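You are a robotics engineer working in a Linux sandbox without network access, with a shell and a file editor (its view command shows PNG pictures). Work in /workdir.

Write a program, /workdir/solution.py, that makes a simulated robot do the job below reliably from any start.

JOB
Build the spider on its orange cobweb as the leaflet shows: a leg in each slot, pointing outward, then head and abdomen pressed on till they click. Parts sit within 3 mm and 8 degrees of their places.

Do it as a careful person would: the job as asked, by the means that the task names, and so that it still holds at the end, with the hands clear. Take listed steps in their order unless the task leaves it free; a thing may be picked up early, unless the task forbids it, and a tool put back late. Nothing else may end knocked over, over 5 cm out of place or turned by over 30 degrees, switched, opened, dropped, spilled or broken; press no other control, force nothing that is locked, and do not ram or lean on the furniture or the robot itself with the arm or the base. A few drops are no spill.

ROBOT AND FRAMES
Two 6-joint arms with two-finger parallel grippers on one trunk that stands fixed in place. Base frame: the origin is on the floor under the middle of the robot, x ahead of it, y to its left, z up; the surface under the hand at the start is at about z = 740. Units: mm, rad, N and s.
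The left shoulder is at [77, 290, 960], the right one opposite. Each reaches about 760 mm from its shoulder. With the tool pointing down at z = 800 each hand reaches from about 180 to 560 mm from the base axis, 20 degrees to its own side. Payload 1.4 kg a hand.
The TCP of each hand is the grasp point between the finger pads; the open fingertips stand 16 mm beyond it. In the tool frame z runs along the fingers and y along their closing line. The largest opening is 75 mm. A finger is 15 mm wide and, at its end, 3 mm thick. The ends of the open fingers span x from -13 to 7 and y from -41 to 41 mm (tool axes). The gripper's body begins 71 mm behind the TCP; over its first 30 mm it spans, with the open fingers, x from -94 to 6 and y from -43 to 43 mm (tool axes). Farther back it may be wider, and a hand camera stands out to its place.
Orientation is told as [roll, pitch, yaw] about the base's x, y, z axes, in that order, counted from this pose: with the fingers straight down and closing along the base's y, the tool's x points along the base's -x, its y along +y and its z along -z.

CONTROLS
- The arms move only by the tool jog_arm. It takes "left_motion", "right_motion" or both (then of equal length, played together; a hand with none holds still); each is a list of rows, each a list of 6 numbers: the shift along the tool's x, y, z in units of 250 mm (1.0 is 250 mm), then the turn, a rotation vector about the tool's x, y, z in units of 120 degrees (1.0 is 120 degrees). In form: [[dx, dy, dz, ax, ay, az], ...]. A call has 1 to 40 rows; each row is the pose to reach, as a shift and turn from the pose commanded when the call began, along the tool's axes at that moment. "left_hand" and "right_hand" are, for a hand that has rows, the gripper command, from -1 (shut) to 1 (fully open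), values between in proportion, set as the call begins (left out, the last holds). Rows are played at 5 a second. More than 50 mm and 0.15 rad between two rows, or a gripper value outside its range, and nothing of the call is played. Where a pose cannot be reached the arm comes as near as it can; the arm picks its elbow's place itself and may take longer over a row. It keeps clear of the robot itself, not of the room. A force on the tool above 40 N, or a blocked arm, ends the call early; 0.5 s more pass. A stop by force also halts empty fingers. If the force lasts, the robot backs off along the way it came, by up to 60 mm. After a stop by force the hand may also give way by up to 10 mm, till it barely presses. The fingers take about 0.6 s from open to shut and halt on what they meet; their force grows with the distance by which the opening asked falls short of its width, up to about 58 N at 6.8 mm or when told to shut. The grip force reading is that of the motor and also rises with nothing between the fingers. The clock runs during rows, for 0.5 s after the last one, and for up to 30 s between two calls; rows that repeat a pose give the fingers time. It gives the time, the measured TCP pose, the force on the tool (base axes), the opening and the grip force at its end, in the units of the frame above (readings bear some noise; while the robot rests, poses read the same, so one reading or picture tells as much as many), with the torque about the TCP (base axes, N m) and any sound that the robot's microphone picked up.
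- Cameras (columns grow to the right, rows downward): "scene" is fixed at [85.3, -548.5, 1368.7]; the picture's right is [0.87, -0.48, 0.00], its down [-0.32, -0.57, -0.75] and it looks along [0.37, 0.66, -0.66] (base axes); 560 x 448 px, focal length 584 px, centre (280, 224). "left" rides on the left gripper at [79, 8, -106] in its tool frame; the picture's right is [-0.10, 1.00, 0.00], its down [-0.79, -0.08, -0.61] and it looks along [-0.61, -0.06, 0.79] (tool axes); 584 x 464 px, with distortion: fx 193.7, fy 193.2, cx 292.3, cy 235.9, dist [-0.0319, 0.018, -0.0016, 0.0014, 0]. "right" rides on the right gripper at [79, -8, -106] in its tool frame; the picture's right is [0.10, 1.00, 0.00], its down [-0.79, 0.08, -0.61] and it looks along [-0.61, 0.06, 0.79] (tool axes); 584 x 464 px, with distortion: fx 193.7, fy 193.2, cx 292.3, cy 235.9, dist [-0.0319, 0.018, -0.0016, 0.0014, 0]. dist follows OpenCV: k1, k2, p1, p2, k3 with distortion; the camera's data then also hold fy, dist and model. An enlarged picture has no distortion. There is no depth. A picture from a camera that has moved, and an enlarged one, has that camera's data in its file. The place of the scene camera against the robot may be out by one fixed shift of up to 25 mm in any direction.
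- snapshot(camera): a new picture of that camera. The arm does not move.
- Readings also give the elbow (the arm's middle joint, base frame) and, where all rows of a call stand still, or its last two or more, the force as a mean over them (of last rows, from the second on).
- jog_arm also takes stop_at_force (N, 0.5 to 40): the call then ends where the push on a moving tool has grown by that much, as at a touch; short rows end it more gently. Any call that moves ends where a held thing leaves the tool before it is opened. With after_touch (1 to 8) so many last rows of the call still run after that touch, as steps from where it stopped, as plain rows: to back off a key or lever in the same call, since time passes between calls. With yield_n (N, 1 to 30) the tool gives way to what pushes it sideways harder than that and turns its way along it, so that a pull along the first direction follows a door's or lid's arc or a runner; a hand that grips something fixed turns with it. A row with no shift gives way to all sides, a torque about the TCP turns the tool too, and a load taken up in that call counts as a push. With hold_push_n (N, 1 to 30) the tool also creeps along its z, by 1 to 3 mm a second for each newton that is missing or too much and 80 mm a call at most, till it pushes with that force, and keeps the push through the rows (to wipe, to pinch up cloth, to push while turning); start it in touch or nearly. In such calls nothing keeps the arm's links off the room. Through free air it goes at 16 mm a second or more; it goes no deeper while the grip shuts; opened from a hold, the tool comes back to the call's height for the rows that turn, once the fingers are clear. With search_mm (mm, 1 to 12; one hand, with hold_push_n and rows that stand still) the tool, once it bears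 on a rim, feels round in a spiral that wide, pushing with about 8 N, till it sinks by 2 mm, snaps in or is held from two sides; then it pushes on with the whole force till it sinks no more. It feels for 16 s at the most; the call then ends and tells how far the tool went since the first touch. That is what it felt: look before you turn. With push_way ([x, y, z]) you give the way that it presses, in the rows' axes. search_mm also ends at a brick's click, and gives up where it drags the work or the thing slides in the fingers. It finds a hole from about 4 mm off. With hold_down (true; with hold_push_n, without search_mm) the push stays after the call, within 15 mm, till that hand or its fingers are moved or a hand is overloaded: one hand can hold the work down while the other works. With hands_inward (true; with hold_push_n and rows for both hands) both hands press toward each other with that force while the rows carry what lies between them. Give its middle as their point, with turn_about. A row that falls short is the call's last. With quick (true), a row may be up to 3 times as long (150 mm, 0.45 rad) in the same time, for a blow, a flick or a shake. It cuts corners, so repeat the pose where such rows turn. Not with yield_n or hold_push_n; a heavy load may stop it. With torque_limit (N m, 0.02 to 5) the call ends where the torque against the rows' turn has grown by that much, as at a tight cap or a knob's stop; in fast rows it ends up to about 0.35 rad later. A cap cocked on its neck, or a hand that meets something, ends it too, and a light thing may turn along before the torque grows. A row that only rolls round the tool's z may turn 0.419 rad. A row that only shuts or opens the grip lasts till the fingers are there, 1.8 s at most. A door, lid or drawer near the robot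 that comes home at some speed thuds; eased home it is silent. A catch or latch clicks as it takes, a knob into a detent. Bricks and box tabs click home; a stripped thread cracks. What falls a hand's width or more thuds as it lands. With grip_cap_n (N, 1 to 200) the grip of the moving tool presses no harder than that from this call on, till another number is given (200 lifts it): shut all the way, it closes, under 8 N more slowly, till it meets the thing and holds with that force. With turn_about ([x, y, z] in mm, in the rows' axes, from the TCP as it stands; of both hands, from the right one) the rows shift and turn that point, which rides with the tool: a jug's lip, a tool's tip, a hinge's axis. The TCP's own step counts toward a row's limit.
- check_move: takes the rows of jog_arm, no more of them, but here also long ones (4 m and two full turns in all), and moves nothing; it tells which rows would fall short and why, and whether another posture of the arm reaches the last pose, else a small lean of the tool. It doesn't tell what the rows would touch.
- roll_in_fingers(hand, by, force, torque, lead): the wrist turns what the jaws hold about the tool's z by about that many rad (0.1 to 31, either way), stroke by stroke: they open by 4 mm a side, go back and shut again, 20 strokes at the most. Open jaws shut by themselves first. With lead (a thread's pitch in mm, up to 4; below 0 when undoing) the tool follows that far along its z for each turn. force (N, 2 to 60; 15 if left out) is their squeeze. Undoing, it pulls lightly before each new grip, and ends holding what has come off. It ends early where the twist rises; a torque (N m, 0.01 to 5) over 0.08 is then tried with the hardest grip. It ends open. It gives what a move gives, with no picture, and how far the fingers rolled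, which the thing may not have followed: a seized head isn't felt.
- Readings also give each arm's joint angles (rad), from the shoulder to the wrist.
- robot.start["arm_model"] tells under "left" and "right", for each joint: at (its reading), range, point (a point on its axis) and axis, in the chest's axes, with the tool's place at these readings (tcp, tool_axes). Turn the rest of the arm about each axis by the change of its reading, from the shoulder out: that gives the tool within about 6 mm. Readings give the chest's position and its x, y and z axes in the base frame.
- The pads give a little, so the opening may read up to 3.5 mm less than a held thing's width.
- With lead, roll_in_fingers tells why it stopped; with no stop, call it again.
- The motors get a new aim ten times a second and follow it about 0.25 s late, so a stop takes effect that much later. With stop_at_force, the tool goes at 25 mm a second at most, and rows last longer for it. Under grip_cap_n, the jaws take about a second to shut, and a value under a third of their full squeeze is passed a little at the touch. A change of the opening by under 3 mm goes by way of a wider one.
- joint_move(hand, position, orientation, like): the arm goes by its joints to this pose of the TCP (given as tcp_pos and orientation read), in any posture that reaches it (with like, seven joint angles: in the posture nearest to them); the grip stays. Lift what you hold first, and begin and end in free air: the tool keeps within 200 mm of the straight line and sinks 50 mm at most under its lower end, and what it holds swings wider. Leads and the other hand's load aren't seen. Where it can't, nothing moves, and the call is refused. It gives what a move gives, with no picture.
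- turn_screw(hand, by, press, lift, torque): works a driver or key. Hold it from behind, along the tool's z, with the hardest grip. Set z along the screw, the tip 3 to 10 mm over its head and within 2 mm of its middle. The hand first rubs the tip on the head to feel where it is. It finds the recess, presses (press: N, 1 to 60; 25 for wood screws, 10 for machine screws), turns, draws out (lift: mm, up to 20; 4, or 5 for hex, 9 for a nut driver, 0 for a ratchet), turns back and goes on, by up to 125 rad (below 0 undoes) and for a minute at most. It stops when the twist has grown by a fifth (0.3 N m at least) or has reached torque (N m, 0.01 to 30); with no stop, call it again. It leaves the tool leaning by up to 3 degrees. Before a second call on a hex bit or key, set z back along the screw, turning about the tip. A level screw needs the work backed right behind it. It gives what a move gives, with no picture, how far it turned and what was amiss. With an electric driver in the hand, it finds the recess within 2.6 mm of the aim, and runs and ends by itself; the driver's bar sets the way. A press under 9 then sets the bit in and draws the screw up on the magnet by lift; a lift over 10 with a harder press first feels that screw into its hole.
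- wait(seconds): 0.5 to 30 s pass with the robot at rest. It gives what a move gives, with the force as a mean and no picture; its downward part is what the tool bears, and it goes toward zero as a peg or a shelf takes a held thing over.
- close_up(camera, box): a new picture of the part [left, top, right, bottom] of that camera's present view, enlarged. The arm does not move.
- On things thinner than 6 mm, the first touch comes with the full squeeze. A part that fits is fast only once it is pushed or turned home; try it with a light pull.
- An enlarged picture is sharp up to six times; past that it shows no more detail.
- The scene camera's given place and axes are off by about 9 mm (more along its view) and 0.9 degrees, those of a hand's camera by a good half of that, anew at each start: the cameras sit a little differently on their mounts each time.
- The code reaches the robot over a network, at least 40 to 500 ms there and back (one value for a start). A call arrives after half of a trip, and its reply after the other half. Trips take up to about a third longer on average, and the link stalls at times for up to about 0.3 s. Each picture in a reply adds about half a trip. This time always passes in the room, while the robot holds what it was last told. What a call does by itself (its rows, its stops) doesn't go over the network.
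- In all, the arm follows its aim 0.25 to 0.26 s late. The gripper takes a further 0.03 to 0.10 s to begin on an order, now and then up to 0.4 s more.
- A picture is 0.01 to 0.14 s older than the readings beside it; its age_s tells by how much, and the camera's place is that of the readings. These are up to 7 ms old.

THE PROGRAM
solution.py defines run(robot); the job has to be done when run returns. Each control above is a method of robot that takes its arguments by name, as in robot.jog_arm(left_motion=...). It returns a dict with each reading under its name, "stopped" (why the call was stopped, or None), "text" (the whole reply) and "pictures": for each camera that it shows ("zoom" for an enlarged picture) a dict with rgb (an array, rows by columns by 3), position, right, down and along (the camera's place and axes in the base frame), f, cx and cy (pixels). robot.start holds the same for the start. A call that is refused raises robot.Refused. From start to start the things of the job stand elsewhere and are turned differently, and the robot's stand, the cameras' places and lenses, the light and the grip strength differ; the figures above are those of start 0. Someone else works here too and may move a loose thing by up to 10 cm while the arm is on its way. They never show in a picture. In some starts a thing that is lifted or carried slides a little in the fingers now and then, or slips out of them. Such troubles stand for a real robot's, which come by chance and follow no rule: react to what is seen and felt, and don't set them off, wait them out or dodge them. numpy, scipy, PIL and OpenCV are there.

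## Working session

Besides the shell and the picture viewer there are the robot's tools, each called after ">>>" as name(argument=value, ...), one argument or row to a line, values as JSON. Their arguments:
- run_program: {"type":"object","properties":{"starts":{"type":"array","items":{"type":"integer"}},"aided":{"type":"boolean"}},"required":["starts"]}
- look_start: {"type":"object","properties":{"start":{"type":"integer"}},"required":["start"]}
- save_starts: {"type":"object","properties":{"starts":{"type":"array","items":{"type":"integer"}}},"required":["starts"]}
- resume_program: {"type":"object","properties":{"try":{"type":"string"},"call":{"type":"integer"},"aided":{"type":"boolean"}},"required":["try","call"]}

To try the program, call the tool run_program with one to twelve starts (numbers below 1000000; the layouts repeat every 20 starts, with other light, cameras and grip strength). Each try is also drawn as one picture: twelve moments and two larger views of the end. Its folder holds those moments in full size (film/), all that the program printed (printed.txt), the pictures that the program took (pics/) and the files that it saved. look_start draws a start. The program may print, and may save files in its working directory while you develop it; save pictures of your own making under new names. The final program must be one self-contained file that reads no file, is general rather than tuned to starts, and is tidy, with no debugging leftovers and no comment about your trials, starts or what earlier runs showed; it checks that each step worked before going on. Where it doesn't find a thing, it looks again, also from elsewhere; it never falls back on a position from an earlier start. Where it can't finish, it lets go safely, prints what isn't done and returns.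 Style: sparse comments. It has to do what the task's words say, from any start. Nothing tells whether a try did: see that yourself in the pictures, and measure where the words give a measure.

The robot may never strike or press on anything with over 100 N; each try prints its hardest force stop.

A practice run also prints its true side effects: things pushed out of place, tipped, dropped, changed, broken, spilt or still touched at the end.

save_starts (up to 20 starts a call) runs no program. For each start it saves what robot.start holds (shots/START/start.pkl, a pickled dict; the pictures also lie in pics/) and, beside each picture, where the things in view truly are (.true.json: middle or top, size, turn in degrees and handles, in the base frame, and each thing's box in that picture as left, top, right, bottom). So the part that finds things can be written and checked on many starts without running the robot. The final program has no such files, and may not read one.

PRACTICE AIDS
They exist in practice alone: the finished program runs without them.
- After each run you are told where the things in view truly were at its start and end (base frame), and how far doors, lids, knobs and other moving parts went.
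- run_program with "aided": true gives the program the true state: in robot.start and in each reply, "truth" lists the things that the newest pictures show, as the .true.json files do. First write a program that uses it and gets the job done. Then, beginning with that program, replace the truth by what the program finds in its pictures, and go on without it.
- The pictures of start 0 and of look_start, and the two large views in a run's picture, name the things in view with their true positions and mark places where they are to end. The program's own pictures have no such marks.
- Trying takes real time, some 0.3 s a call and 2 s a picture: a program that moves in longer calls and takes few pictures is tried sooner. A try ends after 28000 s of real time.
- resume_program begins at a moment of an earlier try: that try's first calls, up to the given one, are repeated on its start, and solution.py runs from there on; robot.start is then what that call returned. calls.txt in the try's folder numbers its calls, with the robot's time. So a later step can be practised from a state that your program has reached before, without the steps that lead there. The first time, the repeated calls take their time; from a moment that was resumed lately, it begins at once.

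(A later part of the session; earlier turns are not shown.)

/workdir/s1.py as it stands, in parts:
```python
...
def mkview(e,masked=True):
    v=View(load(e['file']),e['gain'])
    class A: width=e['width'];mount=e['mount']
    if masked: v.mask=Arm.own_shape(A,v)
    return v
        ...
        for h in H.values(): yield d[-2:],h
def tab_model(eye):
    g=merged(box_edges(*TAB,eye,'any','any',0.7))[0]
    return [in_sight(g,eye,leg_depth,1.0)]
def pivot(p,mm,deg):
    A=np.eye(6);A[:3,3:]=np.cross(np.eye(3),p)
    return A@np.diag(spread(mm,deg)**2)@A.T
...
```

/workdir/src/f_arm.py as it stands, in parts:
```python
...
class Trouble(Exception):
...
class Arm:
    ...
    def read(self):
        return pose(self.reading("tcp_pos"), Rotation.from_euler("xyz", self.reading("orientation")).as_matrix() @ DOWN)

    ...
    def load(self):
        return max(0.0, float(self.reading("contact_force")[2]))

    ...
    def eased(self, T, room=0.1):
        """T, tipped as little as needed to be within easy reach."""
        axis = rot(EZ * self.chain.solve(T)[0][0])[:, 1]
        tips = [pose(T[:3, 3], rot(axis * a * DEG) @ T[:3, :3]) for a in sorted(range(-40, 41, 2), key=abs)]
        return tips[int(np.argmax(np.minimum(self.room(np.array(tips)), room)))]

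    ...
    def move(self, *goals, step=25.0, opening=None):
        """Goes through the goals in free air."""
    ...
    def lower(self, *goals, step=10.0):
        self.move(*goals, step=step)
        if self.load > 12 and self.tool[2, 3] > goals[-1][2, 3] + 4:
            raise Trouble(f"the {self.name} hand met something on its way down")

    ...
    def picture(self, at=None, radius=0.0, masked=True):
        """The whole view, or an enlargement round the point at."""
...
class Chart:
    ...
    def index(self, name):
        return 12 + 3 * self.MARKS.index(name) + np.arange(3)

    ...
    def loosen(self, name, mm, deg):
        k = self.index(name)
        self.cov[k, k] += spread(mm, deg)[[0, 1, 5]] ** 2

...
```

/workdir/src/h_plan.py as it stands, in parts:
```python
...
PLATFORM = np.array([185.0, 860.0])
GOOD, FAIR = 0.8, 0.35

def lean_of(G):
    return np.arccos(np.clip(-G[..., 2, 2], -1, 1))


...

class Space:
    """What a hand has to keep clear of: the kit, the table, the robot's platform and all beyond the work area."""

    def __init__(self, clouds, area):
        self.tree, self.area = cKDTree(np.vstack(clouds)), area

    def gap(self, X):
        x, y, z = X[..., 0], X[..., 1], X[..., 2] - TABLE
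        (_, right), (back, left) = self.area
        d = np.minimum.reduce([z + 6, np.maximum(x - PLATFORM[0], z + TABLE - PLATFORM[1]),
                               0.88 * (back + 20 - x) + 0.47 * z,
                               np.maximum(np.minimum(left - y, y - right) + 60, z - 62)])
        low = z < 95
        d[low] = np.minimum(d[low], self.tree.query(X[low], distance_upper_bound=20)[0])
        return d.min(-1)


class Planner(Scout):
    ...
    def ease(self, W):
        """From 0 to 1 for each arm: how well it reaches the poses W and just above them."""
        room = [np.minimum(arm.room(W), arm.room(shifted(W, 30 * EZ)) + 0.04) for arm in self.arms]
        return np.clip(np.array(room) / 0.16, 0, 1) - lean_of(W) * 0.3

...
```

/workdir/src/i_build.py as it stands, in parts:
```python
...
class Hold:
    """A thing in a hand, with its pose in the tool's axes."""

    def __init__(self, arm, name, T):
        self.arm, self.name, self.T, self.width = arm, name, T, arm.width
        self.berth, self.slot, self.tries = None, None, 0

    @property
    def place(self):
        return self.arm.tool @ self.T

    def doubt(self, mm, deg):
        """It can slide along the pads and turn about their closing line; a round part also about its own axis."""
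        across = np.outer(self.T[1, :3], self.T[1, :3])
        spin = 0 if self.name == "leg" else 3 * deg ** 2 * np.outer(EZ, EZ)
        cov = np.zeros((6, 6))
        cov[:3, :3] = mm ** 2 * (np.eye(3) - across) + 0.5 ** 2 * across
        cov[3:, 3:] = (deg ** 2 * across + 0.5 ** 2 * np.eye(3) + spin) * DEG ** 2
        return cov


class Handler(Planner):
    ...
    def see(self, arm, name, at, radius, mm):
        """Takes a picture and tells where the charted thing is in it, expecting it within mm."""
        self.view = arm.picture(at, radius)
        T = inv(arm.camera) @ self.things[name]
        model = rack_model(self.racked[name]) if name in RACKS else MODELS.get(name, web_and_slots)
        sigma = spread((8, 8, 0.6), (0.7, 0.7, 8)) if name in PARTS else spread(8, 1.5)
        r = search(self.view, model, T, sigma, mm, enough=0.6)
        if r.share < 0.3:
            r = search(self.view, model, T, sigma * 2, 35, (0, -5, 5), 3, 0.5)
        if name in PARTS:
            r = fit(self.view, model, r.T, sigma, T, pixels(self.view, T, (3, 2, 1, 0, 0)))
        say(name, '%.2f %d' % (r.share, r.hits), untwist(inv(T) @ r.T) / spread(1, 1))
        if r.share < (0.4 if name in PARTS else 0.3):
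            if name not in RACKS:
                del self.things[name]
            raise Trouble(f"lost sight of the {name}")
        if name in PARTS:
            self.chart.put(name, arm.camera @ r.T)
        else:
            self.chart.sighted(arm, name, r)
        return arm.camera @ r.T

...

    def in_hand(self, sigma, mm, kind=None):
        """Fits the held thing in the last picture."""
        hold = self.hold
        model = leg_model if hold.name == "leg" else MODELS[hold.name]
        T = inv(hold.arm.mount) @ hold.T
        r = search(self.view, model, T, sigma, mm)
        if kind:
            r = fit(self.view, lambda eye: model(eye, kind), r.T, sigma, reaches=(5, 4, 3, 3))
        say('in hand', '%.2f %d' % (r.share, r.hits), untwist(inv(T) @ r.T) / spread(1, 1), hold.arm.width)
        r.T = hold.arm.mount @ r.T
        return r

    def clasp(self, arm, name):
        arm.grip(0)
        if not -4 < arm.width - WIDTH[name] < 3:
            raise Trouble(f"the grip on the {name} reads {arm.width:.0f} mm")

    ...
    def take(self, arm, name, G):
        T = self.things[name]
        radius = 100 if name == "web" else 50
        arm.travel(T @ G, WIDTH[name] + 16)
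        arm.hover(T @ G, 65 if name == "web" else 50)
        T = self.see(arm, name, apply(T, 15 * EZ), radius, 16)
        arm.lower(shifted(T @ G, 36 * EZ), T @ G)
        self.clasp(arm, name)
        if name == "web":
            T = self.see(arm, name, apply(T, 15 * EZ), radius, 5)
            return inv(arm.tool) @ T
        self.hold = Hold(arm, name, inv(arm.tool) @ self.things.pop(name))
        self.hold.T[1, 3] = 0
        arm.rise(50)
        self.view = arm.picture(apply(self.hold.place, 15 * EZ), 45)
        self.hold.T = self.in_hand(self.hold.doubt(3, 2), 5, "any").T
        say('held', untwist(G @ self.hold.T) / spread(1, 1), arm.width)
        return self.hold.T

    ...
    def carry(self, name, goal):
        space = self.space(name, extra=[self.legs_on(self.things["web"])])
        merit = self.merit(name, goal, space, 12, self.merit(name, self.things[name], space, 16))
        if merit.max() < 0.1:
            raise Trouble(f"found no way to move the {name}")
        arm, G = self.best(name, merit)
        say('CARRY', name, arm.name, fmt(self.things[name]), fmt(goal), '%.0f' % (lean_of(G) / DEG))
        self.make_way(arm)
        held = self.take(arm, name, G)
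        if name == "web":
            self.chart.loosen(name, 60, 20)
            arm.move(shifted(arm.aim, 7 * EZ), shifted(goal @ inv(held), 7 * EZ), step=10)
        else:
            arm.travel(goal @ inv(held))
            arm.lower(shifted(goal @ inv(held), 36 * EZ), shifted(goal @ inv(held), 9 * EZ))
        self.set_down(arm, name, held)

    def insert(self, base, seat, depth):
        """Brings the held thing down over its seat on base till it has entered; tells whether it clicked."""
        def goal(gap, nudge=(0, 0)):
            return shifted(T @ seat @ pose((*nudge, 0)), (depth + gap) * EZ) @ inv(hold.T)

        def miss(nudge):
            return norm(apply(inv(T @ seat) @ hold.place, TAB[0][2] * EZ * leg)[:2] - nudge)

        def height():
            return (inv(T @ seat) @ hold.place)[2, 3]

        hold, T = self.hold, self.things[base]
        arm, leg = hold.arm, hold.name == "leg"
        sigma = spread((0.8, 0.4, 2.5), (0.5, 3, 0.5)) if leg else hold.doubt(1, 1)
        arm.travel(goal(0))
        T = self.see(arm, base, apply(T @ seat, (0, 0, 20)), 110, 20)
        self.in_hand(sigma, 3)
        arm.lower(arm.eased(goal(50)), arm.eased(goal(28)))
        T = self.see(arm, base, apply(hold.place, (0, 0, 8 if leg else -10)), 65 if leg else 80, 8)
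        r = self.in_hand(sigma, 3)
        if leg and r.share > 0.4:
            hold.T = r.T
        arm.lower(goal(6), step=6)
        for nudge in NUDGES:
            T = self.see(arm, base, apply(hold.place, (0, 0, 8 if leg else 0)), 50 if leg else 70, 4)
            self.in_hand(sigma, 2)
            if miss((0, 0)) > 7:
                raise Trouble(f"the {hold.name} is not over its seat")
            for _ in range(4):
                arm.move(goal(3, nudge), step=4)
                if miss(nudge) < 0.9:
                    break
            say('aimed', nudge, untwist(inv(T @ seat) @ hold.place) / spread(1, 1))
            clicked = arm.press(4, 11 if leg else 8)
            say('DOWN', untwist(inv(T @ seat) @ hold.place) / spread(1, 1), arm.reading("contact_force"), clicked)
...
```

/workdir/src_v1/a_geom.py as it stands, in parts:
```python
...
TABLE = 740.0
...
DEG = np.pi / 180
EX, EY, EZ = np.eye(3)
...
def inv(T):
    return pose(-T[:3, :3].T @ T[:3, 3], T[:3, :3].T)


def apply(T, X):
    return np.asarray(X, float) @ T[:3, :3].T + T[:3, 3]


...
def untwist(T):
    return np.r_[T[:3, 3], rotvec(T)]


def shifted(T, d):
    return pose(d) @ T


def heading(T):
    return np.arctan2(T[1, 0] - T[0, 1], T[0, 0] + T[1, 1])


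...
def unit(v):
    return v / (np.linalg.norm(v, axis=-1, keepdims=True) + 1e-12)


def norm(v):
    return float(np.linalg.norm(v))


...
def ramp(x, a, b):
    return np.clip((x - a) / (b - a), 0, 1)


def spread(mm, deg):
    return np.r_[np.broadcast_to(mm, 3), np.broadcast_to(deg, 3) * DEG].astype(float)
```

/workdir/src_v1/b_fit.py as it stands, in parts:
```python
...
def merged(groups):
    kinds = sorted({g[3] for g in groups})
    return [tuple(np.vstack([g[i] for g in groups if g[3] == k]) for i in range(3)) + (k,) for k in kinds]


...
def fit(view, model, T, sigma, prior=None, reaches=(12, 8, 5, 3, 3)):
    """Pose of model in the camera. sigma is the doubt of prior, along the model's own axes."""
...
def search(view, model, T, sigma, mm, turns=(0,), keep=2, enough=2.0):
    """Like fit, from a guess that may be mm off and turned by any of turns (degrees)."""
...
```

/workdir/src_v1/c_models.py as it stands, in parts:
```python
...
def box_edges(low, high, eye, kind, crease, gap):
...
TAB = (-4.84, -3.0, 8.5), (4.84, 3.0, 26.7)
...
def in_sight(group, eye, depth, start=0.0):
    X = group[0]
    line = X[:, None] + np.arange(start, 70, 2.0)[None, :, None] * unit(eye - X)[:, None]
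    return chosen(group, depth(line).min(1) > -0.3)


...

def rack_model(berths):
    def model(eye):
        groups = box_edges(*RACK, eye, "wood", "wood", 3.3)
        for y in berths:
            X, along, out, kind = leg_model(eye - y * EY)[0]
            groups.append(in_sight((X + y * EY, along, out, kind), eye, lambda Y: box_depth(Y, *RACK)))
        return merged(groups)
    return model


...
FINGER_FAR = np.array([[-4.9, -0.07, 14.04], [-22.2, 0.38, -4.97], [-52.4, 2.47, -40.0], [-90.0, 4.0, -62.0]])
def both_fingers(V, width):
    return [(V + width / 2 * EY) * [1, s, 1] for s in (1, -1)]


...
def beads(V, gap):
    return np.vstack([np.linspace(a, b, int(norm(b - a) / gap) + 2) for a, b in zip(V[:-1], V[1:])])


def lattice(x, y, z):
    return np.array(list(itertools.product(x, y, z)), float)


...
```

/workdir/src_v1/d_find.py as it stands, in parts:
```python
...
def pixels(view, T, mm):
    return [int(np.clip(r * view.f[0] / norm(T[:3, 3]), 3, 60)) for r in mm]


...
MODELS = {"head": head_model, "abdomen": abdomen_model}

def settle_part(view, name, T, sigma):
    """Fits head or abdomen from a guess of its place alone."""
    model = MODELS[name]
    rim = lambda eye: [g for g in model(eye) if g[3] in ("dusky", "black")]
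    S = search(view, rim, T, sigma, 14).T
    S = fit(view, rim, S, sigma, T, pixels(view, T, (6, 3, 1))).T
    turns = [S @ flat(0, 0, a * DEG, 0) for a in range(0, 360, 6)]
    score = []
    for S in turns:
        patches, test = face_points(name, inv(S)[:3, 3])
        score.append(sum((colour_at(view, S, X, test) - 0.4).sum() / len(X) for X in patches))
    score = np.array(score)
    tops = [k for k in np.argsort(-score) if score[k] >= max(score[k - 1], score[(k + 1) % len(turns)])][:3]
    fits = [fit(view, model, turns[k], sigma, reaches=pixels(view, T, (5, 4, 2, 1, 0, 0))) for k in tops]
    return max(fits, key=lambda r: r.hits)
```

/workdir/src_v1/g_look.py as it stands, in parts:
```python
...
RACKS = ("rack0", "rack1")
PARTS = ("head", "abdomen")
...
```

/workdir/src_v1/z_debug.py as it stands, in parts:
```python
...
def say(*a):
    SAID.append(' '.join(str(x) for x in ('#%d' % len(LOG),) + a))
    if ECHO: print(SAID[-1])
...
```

View /workdir/pics/a.png

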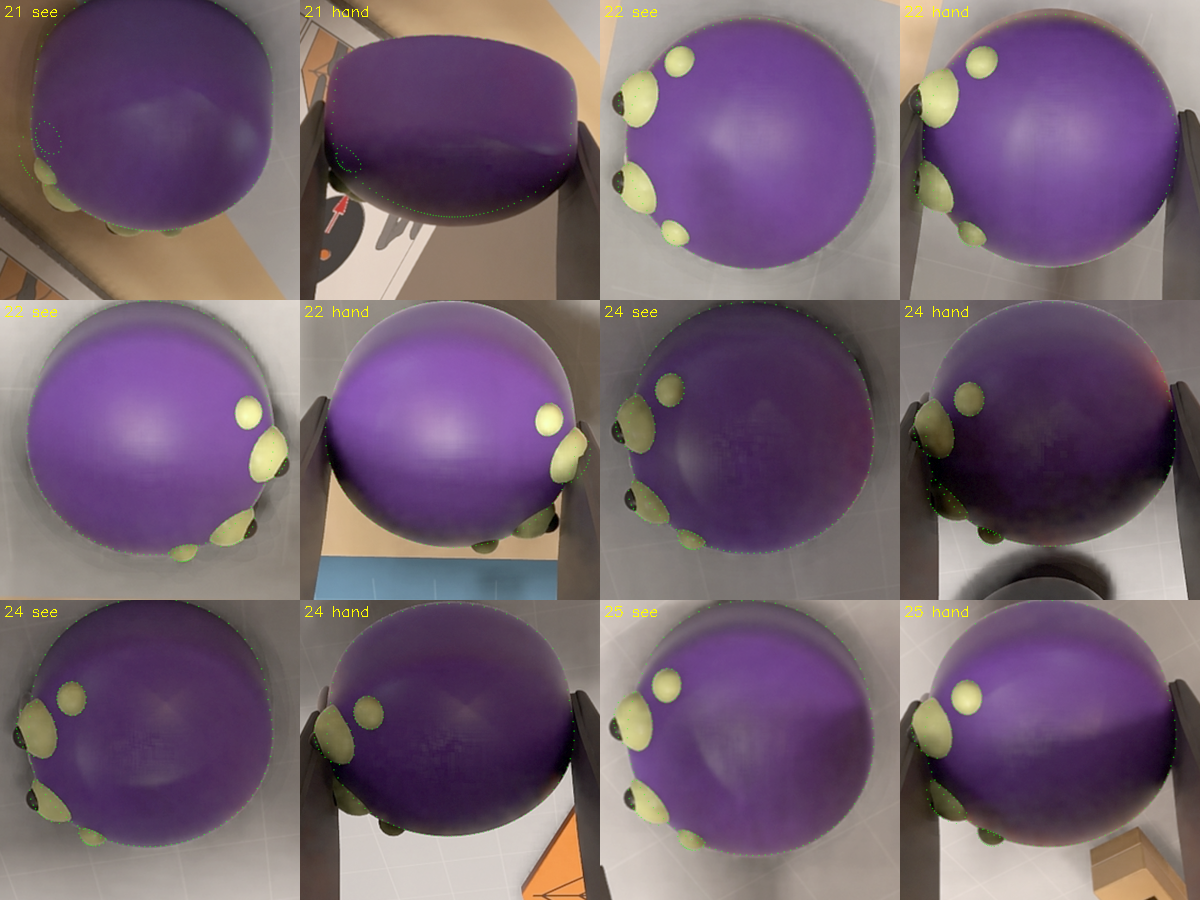

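```bash
cd /workdir; python3 - <<'E'
p='src/c_models.py';s=open(p).read()
s=s.replace('''def rack_model(berths):''','''def tab_model(eye):
    return [in_sight(merged(box_edges(*TAB, eye, "any", "any", 0.7))[0], eye, leg_depth, 1.0)]


def rack_model(berths):''')
open(p,'w').write(s)

p='src/d_find.py';s=open(p).read()
s=s.replace('''def settle_part(view, name, T, sigma):
    """Fits head or abdomen from a guess of its place alone."""''','''def settle_part(view, name, T, sigma, mm=14):
    """Fits head or abdomen, whichever way it faces."""''')
s=s.replace("S = search(view, rim, T, sigma, 14).T","S = search(view, rim, T, sigma, mm).T")
s=s.replace('''[:3]
    fits = [fit(view, model, turns[k], sigma, reaches=pixels(view, T, (5, 4, 2, 1, 0, 0))) for k in tops]''','''[:3]
    fits = [fit(view, model, turns[k], sigma, reaches=pixels(view, T, (5, 4, 2, 1, 0, 0))) for k in {0, *tops}]''')
open(p,'w').write(s)

p='src/h_plan.py';s=open(p).read()
s=s.replace('''class Space:''','''def platform_gap(X):
    return np.maximum(X[..., 0] - PLATFORM[0], X[..., 2] - PLATFORM[1])


class Space:''')
s=s.replace("np.maximum(x - PLATFORM[0], z + TABLE - PLATFORM[1]),","platform_gap(X),")
s=s.replace('''        return np.clip(np.array(room) / 0.16, 0, 1) - lean_of(W) * 0.3''','''        ease, near = np.clip(np.array(room) / 0.16, 0, 1) - lean_of(W) * 0.3, W[..., 0, 3] < 340
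        corners = CORNERS @ W[near][:, :3, :3].swapaxes(1, 2) + W[near][:, None, :3, 3]
        ease[:, near] = np.minimum(ease[:, near], ramp(platform_gap(corners).min(1), 0, 14))
        return ease''')
s=s.replace('''GOOD, FAIR =''','''CORNERS = np.vstack([lattice((-94,), (-50, 0, 50), (-68,)), lattice((100,), (-20, 20), (-88, -125)),
                     *both_fingers(beads(FINGER_FAR, 14), 50)])
GOOD, FAIR =''')
open(p,'w').write(s)

p='src/i_build.py';s=open(p).read()
old=s[s.index("        model = rack_model(self.racked[name]) if name in RACKS"):s.index("        say(name, '%.2f %d'")]
new='''        if name in PARTS:
            r = settle_part(self.view, name, T, spread((10, 10, 0.6), (0.7, 0.7, 15)), mm)
        else:
            model = rack_model(self.racked[name]) if name in RACKS else web_and_slots
            r = search(self.view, model, T, spread(8, 1.5), mm, enough=0.6)
            if r.share < 0.3:
                r = search(self.view, model, T, spread(16, 3), 35, (0, -5, 5), 3, 0.5)
'''
s=s.replace(old,new)
s=s.replace('''        T = self.see(arm, name, apply(T, 15 * EZ), radius, 16)
''','''        seen = self.see(arm, name, apply(T, 15 * EZ), radius, 20)
        if abs(heading(inv(T) @ seen)) > 12 * DEG or norm((seen - T)[:2, 3]) > 28:
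            raise Trouble(f"the {name} stands otherwise than charted")
        T = seen
''')
old=s[s.index("    def in_hand(self"):s.index("    def clasp(")]
new='''    def in_hand(self, sigma, mm, kind=None):
        """Fits the held thing in the last picture."""
        hold = self.hold
        model = tab_model if hold.name == "leg" else MODELS[hold.name]
        T = inv(hold.arm.mount) @ hold.T
        r = search(self.view, model, T, sigma, mm)
        if kind:
            r = fit(self.view, lambda eye: model(eye, kind), r.T, sigma, reaches=(5, 4, 3, 3))
        say('in hand', '%.2f %d' % (r.share, r.hits), untwist(inv(T) @ r.T) / spread(1, 1), hold.arm.width)
        r.T = hold.arm.mount @ r.T
        return r

'''
s=s.replace(old,new)
s=s.replace('''        sigma = spread((0.8, 0.4, 2.5), (0.5, 3, 0.5)) if leg else hold.doubt(1, 1)
''','''        sigma = hold.sideways(1.0) if leg else hold.doubt(1, 1)
''')
s=s.replace('''        self.in_hand(sigma, 3)
        arm.lower(arm.eased(goal(50))''','''        r = self.in_hand(sigma, 2.5)
        if leg and r.share > 0.6:
            hold.T = r.T
        arm.lower(arm.eased(goal(50))''')
s=s.replace('''        r = self.in_hand(sigma, 3)
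        if leg and r.share > 0.4:
            hold.T = r.T
''','''        self.in_hand(sigma, 2.5)
''')
s=s.replace('''            self.in_hand(sigma, 2)
''','')
s=s.replace('''    def doubt(self, mm, deg):''','''    @property
    def ray(self):
        """The camera's line of sight to it, in its own axes."""
        return unit(15 * EZ - (inv(self.T) @ self.arm.mount)[:3, 3])

    def sideways(self, mm):
        cov = np.diag(spread(0.1, 0.1) ** 2)
        cov[:3, :3] += mm ** 2 * (np.eye(3) - np.outer(self.ray, self.ray))
        return cov

    def doubt(self, mm, deg):''')
s=s.replace('''            self.chart.loosen(name, 60, 20)
            arm.move(shifted(arm.aim, 7 * EZ)''','''            del self.things[name]
            arm.move(shifted(arm.aim, 7 * EZ)''')
open(p,'w').write(s)
E
python3 - <<'E'
import sys;sys.path.insert(0,'/workdir');import os;os.chdir('/workdir')
from s1 import *
for d in sorted(glob.glob('runs/016_*')):
    o=[]
    for e in pickle.load(open(d+'/dump.pkl','rb')):
        if e['kind']=='see' and e['name'] in PARTS:
            T=inv(e['camera'])@e['T0'];r=settle_part(mkview(e),e['name'],T,spread((10,10,0.6),(0.7,0.7,15)),20)
            o.append('%s %.2f %s'%(e['name'][0],r.share,'lost' if e['T'] is None else '%.0f,%.0f'%(heading(inv(e['T'])@e['camera']@r.T)/DEG,norm((e['T']-e['camera']@r.T)[:3,3]))))
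    print(d[-2:],*o,sep=' | ')
E
python3 k6.py | cut -c1-170
```

```text
21 | h 0.89 29,0 | h 0.68 0,0 | h 0.79 33,0
22 | h 0.73 0,0 | h 0.68 0,0 | h 0.74 -0,0 | a 0.77 0,0 | a 0.81 0,0 | a 0.90 -0,1
24 | h 0.78 0,0 | h 0.82 0,0 | a 0.84 0,0 | a 0.89 -0,0 | h 0.82 0,0 | a 0.78 0,1
25 | h 0.75 -0,0 | a 0.91 -0,1
27 | h 0.72 -0,0 | a 0.76 0,0
28 | a 0.66 0,0 | a 0.84 -0,0 | h 0.78 0,0 | a 0.77 0,1
29 | a 0.04 lost | h 0.87 -0,0 | a 0.54 -0,0
30
31 | h 0.83 0,0 | h 0.80 0,0 | h 0.76 0,0 | a 0.00 lost | a 0.60 -0,1
33 | h 0.79 0,0 | a 0.60 -0,1
34
35 | h 0.64 -0,1 | a 0.60 -0,0
0 (388 -3 -93) 0.95 h0.74 a0.00 regrasp (223 -85 91) (262 -114 171) 0.95 2.0s
1 (449 -23 -85) 0.87 h0.00 regrasp (603 5 117) (309 96 157) 0.80 a0.56 3.8s
2 (380 -22 -92) 0.95 h0.00 regrasp (217 -222 11) (249 -220 71) 0.46 a-0.00 regrasp (552 -10 122) (549 -85 -178) 0.97 9.8s
3 (519 -20 89) -0.00 -> (479 -10 89) 0.80 carry 0.92 h0.90 a0.84 1.4s
4 (519 -22 -86) 0.00 -> (449 -12 -86) 0.90 head (373 24 -95) (349 144 -95) abdo (352 -88 -47) (349 -156 -47) carry 0.92 h0.95 a0.90 8.0s
5 (423 80 87) 0.02 -> (363 100 42) 0.84 carry 1.00 h0.80 a0.92 3.5s
6 (502 -20 -87) 0.00 -> (452 -10 -87) 0.90 head (336 -21 -61) (338 -156 -61) carry 1.00 h0.95 a0.63 3.4s
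7 (525 -34 91) -0.00 -> (455 -4 91) 0.84 carry 0.92 h0.95 a0.74 4.8s
8 (550 30 1) -0.00 -> (420 40 1) 0.80 abdo (378 30 116) (346 208 116) carry 0.87 h0.18 regrasp (329 -214 174) (331 -212 114) 0.95 a0.84 19.1s
9 (490 -26 -86) 0.00 -> (460 -6 -101) 0.84 carry 1.00 h0.95 a0.90 0.6s
10 (527 -19 13) -0.00 -> (447 -9 73) 0.83 head (350 -29 -42) (347 135 -42) carry 0.87 h0.80 a0.92 10.7s
11 (490 49 -92) 0.00 -> (440 29 -77) 0.81 carry 1.00 h0.18 regrasp (332 225 127) (338 209 87) 0.95 a0.83 2.1s
12 (370 23 -91) 0.92 h0.95 a0.95 0.0s
13 (481 -24 -97) 0.07 -> (451 -4 -97) 0.90 carry 1.00 h0.82 a0.90 0.5s
14 (501 50 -89) -0.00 -> (431 20 -89) 0.92 carry 1.00 h0.95 a0.48 2.0s
15 (476 -7 -87) 0.45 -> (456 -7 -87) 0.90 carry 1.00 h0.43 a0.56 0.2s
16 (526 36 10) -0.00 -> (456 16 70) 0.71 carry 0.92 h0.21 regrasp (342 85 58) (313 119 58) 0.95 a0.98 16.2s
17 (388 0 -90) 0.95 h0.06 regrasp (232 93 -40) (264 -112 -60) 0.84 a0.00 regrasp (525 -197 156) (519 -97 -164) 0.95 4.8s
18 (444 23 -101) 0.87 h0.80 a0.00 regrasp (276 -4 -135) (259 2 -175) 0.90 1.5s
19 (453 34 -93) 0.45 -> (443 24 -78) 0.88 carry 1.00 h0.84 a0.31 regrasp (319 -181 -54) (321 -183 -134) 0.90 3.1s
```

```bash
cd /workdir; ls; wc -l src/*.py; cat build.sh
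```

```text
build.sh
dev.py
dump.py
g1.py
g2.py
g3.py
g4.py
g5.py
g6.py
g7.py
g8.py
g9.py
h1.py
h2.py
h3.py
k2.py
k3.py
k4.py
k5.py
k6.py
k7.py
keep_x5.py
kin0.py
kin1.py
mont.py
o1.py
o2.py
p1.py
p2.py
p3.py
pics
probe1.pkl
q1.py
q2.py
q3.py
q4.py
q5.py
r1.py
r2.py
r3.py
replay.py
runs
s1.py
s2.py
s3.py
s4.py
shots
solution.py
src
src_v1
start0
t1.py
tab.py
   94 src/a_geom.py
  231 src/b_fit.py
  258 src/c_models.py
  130 src/d_find.py
   14 src/e1.py
   28 src/e2.py
   20 src/e3.py
   23 src/e4.py
   50 src/e_chain.py
  236 src/f_arm.py
  100 src/g_look.py
  187 src/h_plan.py
  329 src/i_build.py
   77 src/old_legs.py
    6 src/x1.py
   15 src/x2.py
   21 src/x3.py
    6 src/x4.py
   10 src/x5.py
   23 src/x6.py
   41 src/xlib.py
   31 src/z_debug.py
 1930 total
#!/bin/sh
cd /workdir && cat src/[a-w]_*.py src/z_debug.py ${1:+src/$1.py} > solution.py && python3 -c "import ast;ast.parse(open('solution.py').read())" && wc -l solution.py
```

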